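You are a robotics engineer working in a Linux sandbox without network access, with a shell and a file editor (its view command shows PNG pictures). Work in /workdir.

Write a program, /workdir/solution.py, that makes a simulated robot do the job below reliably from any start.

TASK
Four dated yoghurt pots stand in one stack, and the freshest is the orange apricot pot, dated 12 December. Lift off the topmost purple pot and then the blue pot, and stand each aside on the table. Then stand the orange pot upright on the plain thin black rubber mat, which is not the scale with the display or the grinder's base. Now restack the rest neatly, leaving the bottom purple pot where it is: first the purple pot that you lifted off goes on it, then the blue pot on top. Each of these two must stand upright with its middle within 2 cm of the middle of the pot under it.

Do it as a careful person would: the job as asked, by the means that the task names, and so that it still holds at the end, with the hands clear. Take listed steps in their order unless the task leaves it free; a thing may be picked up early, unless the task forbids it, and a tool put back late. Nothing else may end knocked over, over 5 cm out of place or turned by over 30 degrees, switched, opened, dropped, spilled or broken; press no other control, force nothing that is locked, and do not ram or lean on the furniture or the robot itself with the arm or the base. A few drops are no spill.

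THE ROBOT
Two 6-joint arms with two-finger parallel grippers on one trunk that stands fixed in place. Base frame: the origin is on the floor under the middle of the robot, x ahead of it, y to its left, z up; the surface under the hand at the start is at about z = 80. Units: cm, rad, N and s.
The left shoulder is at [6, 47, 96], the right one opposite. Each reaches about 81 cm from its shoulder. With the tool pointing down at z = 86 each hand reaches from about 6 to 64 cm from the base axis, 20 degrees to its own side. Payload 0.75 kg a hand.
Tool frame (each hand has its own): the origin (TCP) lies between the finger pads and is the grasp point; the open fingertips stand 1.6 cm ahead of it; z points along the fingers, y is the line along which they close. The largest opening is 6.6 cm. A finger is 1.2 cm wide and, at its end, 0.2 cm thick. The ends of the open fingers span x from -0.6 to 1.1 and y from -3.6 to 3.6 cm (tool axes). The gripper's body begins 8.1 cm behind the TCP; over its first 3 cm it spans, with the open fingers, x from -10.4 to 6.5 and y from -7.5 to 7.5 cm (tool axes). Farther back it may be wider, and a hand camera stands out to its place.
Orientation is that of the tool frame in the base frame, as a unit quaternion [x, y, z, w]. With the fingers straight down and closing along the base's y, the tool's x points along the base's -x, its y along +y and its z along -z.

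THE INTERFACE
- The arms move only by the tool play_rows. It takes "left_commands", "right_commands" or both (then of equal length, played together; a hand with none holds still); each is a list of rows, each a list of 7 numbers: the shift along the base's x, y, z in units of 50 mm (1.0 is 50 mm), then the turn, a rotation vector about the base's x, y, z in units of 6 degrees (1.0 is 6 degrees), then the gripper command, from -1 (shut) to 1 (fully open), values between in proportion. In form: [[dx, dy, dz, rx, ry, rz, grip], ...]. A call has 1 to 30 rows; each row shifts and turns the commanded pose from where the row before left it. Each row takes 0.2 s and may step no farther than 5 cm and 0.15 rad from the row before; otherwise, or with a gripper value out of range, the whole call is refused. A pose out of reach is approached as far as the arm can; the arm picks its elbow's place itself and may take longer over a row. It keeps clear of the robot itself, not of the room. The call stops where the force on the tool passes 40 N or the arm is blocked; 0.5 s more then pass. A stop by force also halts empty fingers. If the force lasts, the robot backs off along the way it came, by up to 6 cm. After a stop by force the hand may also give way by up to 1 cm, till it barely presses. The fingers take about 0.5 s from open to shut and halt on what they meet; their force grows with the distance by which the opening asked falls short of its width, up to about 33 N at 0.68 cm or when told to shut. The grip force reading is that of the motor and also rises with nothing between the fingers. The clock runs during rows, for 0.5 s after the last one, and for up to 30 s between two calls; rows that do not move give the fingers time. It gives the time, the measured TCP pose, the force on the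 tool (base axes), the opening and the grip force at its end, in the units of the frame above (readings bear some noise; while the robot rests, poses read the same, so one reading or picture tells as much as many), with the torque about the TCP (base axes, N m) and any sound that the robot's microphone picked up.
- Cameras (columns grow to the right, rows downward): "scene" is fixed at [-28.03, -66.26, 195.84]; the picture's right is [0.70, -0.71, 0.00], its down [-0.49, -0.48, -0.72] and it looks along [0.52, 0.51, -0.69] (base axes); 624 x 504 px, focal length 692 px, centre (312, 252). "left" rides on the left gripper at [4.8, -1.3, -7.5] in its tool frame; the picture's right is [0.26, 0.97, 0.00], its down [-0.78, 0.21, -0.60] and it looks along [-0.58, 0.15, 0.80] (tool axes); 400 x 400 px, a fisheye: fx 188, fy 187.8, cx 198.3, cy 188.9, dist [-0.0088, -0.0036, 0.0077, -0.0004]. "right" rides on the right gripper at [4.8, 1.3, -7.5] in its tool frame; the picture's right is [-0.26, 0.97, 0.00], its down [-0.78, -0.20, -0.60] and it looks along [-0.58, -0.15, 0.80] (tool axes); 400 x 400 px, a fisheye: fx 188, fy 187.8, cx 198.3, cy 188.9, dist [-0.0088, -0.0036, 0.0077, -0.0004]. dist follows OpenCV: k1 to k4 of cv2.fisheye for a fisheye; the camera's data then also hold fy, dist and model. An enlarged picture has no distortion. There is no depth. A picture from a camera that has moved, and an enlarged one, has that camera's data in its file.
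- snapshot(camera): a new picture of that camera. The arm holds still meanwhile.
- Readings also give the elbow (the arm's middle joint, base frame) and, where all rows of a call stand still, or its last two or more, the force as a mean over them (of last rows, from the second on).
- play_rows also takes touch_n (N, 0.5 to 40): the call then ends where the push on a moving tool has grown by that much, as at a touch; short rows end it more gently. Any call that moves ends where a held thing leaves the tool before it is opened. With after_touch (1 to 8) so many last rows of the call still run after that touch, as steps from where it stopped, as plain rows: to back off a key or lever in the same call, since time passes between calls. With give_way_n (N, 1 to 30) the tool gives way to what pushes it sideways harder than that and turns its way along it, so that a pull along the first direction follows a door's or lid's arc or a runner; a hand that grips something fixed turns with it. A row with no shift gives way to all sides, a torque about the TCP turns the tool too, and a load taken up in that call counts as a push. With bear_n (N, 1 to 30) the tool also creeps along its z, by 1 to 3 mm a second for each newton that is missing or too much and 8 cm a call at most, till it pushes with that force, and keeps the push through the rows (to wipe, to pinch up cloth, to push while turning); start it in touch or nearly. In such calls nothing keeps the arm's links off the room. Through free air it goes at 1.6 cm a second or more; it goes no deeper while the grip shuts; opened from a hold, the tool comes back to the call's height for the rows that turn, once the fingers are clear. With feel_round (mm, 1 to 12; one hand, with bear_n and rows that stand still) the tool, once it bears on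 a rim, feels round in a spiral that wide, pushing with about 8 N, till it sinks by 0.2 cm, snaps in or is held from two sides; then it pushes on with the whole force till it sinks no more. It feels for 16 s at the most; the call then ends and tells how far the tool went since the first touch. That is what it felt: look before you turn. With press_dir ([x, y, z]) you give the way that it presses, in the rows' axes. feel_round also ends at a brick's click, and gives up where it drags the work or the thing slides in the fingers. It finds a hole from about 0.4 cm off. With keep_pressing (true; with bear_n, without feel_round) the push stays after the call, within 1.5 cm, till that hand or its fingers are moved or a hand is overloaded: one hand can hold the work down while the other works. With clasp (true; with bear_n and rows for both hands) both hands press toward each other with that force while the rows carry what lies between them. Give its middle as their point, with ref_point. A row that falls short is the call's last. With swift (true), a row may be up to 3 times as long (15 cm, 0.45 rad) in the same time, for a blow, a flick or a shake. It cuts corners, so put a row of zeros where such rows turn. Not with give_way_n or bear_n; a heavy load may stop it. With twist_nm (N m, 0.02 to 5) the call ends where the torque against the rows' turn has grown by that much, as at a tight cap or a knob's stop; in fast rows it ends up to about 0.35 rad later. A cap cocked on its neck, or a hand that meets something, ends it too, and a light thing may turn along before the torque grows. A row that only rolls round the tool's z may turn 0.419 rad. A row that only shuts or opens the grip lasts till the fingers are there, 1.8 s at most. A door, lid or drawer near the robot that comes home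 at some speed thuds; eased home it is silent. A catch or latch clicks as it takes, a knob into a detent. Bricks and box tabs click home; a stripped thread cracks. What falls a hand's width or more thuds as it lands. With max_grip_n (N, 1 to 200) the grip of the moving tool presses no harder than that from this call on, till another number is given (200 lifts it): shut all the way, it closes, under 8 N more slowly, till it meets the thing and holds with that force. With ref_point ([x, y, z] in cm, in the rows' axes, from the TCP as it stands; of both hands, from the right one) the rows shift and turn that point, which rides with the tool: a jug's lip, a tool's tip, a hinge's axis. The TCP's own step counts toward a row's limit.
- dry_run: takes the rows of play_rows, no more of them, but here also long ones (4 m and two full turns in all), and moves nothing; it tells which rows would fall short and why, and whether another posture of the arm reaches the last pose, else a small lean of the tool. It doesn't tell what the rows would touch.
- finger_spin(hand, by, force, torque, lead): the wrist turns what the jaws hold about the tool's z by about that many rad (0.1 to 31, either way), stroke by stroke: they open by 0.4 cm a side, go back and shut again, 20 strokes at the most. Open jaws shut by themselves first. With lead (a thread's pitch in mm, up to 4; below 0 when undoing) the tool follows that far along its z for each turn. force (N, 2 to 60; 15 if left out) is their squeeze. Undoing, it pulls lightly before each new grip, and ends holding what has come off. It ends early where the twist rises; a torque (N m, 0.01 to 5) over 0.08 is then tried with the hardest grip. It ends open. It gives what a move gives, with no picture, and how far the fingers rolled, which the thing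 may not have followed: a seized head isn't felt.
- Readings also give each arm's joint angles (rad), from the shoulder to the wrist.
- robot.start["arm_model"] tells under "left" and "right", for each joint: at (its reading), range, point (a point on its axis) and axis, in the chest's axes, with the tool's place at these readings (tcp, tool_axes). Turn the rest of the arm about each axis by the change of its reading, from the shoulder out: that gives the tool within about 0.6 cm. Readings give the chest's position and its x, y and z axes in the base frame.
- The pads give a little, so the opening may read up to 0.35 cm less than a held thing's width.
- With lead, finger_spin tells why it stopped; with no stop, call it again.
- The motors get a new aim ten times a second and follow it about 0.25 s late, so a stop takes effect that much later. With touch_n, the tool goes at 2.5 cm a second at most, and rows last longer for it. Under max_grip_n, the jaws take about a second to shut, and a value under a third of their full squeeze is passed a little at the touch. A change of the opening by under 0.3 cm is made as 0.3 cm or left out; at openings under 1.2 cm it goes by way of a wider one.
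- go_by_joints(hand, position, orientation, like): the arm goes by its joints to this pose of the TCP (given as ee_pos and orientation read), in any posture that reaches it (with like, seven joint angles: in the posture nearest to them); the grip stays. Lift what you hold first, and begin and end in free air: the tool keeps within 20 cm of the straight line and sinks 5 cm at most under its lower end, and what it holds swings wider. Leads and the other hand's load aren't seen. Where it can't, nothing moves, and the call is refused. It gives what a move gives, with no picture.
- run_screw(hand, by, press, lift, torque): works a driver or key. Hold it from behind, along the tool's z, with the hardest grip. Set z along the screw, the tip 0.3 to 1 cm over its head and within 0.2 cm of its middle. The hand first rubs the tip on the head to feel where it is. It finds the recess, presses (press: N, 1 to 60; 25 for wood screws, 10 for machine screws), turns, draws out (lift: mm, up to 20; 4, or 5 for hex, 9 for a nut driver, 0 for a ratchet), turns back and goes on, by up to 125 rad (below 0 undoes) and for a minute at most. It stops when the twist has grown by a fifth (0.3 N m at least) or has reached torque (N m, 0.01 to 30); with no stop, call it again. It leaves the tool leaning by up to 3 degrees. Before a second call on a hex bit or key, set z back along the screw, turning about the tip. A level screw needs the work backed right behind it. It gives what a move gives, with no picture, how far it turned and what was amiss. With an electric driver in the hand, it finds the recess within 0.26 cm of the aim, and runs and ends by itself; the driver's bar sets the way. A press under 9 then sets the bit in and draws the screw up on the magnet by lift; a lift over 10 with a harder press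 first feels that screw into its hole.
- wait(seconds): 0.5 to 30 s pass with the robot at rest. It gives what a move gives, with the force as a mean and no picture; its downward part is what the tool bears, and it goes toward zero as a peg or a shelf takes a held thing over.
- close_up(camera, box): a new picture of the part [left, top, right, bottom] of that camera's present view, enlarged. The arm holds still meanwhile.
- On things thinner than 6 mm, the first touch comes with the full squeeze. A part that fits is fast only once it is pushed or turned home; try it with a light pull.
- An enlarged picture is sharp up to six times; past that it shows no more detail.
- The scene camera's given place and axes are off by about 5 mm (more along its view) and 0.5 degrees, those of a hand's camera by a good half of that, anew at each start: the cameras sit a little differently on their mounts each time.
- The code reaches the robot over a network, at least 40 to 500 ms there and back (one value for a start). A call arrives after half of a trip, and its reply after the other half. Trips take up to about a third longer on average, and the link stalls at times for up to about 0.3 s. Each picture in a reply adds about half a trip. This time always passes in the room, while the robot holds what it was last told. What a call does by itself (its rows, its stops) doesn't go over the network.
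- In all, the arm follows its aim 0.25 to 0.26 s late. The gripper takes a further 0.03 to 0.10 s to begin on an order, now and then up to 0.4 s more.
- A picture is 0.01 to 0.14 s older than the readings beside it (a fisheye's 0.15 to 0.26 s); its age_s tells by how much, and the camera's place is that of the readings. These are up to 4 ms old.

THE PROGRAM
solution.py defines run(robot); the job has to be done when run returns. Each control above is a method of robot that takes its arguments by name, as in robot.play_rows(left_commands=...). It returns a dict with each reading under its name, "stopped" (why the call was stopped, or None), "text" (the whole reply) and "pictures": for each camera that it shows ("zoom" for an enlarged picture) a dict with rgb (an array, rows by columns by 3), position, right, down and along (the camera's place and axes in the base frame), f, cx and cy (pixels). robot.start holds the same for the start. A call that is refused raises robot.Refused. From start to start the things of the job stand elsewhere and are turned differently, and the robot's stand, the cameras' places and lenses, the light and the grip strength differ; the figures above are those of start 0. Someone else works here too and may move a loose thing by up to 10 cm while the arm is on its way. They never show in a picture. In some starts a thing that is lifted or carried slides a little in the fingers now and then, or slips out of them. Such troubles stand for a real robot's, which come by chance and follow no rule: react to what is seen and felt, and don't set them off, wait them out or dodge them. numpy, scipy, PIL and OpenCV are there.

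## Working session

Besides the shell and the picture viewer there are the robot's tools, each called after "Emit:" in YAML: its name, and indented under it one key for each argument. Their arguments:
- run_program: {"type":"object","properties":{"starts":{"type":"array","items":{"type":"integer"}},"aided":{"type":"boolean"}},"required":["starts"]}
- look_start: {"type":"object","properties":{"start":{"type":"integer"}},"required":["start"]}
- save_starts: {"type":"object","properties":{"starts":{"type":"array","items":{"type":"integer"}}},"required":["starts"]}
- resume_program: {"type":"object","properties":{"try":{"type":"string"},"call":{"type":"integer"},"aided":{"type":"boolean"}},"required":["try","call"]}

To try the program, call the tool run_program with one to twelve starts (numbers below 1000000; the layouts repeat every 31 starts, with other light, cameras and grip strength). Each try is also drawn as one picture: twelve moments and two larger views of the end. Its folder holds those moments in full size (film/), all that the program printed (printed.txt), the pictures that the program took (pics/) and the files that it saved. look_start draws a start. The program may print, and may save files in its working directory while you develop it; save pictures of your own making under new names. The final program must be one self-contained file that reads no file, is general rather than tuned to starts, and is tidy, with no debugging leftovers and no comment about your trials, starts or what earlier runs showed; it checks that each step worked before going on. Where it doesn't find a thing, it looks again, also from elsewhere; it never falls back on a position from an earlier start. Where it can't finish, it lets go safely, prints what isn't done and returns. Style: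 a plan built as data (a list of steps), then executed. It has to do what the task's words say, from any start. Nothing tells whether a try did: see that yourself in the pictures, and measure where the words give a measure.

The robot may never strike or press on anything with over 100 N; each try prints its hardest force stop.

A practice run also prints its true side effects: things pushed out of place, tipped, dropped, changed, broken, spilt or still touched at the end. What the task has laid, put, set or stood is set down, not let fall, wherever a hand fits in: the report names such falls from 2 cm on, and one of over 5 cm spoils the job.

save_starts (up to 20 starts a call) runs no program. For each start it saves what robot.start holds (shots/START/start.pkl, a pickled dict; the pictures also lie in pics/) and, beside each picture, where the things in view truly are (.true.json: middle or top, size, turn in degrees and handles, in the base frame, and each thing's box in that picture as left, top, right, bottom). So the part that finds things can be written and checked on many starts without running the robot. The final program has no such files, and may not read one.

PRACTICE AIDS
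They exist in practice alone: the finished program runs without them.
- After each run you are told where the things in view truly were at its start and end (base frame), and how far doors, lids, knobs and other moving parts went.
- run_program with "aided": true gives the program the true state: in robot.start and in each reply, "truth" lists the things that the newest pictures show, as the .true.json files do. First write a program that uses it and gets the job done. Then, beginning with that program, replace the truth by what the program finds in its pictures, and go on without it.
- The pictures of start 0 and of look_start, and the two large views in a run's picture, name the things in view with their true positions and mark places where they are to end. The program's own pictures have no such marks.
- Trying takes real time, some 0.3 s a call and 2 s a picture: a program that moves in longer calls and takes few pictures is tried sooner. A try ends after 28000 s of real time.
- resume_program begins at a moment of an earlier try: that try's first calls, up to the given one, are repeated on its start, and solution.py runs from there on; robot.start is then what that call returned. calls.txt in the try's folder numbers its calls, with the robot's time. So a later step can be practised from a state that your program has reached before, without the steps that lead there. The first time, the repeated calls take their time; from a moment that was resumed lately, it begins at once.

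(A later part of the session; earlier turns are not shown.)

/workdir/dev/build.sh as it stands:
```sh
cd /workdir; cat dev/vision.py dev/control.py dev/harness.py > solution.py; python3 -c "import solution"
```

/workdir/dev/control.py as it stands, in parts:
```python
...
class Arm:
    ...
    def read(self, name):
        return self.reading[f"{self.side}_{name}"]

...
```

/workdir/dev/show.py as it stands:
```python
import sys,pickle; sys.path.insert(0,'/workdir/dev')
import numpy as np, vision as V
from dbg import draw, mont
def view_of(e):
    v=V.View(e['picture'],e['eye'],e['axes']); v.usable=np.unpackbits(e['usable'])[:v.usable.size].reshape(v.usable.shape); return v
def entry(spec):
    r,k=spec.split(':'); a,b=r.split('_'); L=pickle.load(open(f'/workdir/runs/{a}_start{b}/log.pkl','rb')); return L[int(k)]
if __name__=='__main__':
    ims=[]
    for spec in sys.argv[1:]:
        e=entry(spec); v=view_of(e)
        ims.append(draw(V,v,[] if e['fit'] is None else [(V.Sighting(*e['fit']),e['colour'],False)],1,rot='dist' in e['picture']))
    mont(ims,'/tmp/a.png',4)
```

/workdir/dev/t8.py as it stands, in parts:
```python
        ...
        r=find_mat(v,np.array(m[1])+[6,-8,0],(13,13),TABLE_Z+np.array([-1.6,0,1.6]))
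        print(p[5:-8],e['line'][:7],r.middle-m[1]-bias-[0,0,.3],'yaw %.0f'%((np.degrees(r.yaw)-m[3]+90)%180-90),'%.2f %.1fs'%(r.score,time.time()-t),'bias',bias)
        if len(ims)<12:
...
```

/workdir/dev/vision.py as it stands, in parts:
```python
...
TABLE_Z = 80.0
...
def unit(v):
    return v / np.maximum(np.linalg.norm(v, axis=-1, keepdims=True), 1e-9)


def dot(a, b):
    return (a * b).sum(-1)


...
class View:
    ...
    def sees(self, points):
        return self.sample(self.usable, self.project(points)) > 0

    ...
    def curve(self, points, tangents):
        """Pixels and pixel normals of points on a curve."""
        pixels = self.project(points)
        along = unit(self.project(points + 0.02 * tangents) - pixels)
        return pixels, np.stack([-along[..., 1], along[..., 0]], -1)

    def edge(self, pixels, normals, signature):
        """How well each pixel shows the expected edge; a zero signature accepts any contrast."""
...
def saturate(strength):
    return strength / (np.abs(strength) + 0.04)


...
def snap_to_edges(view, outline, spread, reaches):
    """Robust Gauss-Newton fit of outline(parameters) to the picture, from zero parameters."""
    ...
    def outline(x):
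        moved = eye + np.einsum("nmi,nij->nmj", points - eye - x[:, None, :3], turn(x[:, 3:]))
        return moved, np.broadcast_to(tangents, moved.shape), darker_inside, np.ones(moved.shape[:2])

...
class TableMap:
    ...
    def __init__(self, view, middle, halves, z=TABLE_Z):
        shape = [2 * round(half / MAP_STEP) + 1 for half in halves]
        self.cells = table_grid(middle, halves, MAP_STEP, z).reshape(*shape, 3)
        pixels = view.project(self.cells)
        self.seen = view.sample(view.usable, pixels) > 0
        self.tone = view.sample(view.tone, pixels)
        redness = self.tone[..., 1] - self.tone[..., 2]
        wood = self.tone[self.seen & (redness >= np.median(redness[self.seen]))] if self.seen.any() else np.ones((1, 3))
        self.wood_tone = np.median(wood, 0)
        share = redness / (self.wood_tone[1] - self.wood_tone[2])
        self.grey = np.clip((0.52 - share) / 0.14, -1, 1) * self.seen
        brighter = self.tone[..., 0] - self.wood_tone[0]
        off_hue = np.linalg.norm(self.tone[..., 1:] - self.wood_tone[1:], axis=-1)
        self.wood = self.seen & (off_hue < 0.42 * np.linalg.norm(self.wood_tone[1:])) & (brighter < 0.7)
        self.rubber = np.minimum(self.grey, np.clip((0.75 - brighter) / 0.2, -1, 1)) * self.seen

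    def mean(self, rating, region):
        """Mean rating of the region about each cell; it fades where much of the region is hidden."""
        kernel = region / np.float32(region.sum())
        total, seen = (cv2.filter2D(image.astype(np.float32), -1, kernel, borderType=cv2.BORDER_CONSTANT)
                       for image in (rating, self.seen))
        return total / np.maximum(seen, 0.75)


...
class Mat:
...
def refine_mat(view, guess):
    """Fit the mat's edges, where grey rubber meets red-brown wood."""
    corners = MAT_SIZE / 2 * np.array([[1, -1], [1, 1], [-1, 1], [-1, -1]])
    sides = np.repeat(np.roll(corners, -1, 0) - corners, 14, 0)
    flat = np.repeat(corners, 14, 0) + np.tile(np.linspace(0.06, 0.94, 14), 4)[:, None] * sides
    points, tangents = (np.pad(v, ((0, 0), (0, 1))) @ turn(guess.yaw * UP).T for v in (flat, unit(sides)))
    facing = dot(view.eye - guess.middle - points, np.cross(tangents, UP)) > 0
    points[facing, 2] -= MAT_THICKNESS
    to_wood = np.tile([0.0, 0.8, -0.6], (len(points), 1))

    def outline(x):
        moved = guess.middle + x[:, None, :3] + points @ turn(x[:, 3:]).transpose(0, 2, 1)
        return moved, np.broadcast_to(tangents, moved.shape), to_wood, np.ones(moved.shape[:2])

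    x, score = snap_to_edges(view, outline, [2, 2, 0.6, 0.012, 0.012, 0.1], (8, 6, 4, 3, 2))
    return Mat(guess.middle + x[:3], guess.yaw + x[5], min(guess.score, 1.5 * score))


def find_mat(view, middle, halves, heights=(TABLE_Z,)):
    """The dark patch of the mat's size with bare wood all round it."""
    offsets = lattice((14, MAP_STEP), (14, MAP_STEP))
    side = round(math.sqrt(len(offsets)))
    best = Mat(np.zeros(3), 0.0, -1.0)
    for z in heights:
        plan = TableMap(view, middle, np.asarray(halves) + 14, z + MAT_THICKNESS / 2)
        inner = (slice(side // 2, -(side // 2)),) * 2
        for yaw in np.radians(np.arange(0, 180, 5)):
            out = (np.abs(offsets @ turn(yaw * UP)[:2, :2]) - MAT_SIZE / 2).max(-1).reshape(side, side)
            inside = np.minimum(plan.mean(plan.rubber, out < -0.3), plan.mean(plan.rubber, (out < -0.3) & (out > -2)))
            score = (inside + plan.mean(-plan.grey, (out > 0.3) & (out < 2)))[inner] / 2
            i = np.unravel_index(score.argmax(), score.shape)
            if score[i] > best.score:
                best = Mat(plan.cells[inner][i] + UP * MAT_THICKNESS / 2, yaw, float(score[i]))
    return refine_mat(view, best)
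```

View /tmp/a.png

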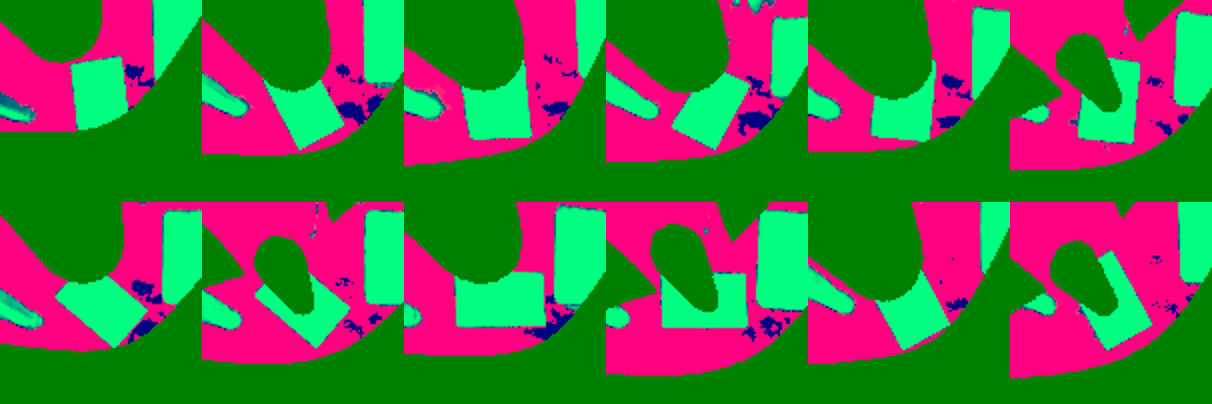

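```bash
cd /workdir && python3 - <<'E'
s=open('dev/vision.py').read()
old=s[s.index("    x, score = snap_to_edges(view, outline, [2, 2, 0.6"):s.index("def find_mat(")]
new='''    x = snap_to_edges(view, outline, [2, 2, 0.6, 0.012, 0.012, 0.1], (8, 6, 4, 3, 2))[0]
    points = outline(x[None])[0][0]
    seen = view.sees(points).reshape(4, -1)
    support = saturate(view.edge(*view.curve(points, tangents), to_wood)).reshape(4, -1)
    sides = [side[shown].mean() for side, shown in zip(support, seen) if shown.mean() > 0.25]
    score = min(guess.score, 0.3 + min(sides)) if len(sides) >= 3 else 0.0
    return Mat(guess.middle + x[:3], guess.yaw + x[5], float(score))


'''
s=s.replace(old,new)
old=s[s.index("        off_hue = np.linalg.norm"):s.index("        self.rubber = ")]
new='''        same_hue = dot(unit(self.tone[..., 1:]), unit(self.wood_tone[1:])) > math.cos(0.33)
        self.wood = self.seen & same_hue & (share > 0.45)
'''
s=s.replace(old,new)
open('dev/vision.py','w').write(s)
t=open('dev/t8.py').read()
t=t.replace("'bias',bias)","'scale %.2f'%find_mat(v,T[T[:,2].argmin()]*[1,1,0]+[14,-41,0],(8,8),TABLE_Z+np.array([-1.6,0,1.6])).score)")
open('dev/t8.py','w').write(t)
E
python3 dev/t8.py | cut -c1-400
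```

```text
006_start3 mat [ 4 [ 0.3 -0.1 -0.1] yaw 2 0.81 0.6s scale 0.27
007_start0 mat [ 4 [ 0.4  0.2 -0.3] yaw -0 0.90 0.6s scale 0.34
007_start1 mat [42 [0.2 1.2 0.2] yaw 4 0.81 0.6s scale 0.18
007_start28 mat [ 5 [ 0.1  0.2 -1. ] yaw -3 0.95 0.6s scale 0.22
008_start12 mat [ 4 [0.1 0.  0.6] yaw -2 0.72 0.6s scale 0.30
008_start12 matview [-0.1  0.3 -0.3] yaw -2 0.87 1.1s scale 0.49
008_start13 mat [ 5 [ 0.2  0.1 -0.6] yaw -0 0.94 0.6s scale 0.93
008_start13 matview [ 0.4  0.3 -0.5] yaw -0 0.89 1.0s scale 0.88
008_start15 mat [ 4 [0.5 0.5 0.1] yaw -1 0.84 0.6s scale 0.27
008_start15 matview [ 0.4  0.3 -0.1] yaw -2 0.91 1.0s scale 0.35
008_start4 mat [ 4 [ 0.8  0.1 -0.1] yaw 1 0.72 0.6s scale 0.28
008_start4 matview [ 0.2  0.2 -0.4] yaw 2 0.88 1.1s scale 0.31
008_start6 mat [ 4 [ 0.4  0.1 -1. ] yaw 0 0.84 0.6s scale 0.27
008_start6 matview [ 0.2  0.1 -0.3] yaw -0 0.92 1.1s scale 0.33
008_start9 mat [ 4 [ 0.6 -0.2 -0.4] yaw -2 0.99 0.6s scale 0.12
008_start9 matview [ 0.2  0.2 -0.4] yaw -1 0.94 1.0s scale 0.07
1.1/0.93 1.0/0.99 1.3/0.98 2.8/0.98 2.1/0.99 0.1/0.98 0.9/0.33 1.4/0.99 0.9/0.97 0.4/0.98 2.4/0.68 0.3/0.97 0.9/0.26 1.6/0.99 1.0/0.29 0.6/0.99 0.4/0.97 0.8/0.99 0.9/0.98 1.7/0.91 0.3/0.99 1.8/0.99 0.7/0.99 2.3/0.99 0.2/0.99 1.7/0.98 0.3/0.97 0.8/0.41 2.2/0.51 1.7/0.99 1.4/0.98 1.3/0.96 1.4/0.73 0.7/0.96 0.5/0.98 2.1/0.25 0.3/1.00 1.2/0.97 1.3/0.99 0.5/0.98 
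```

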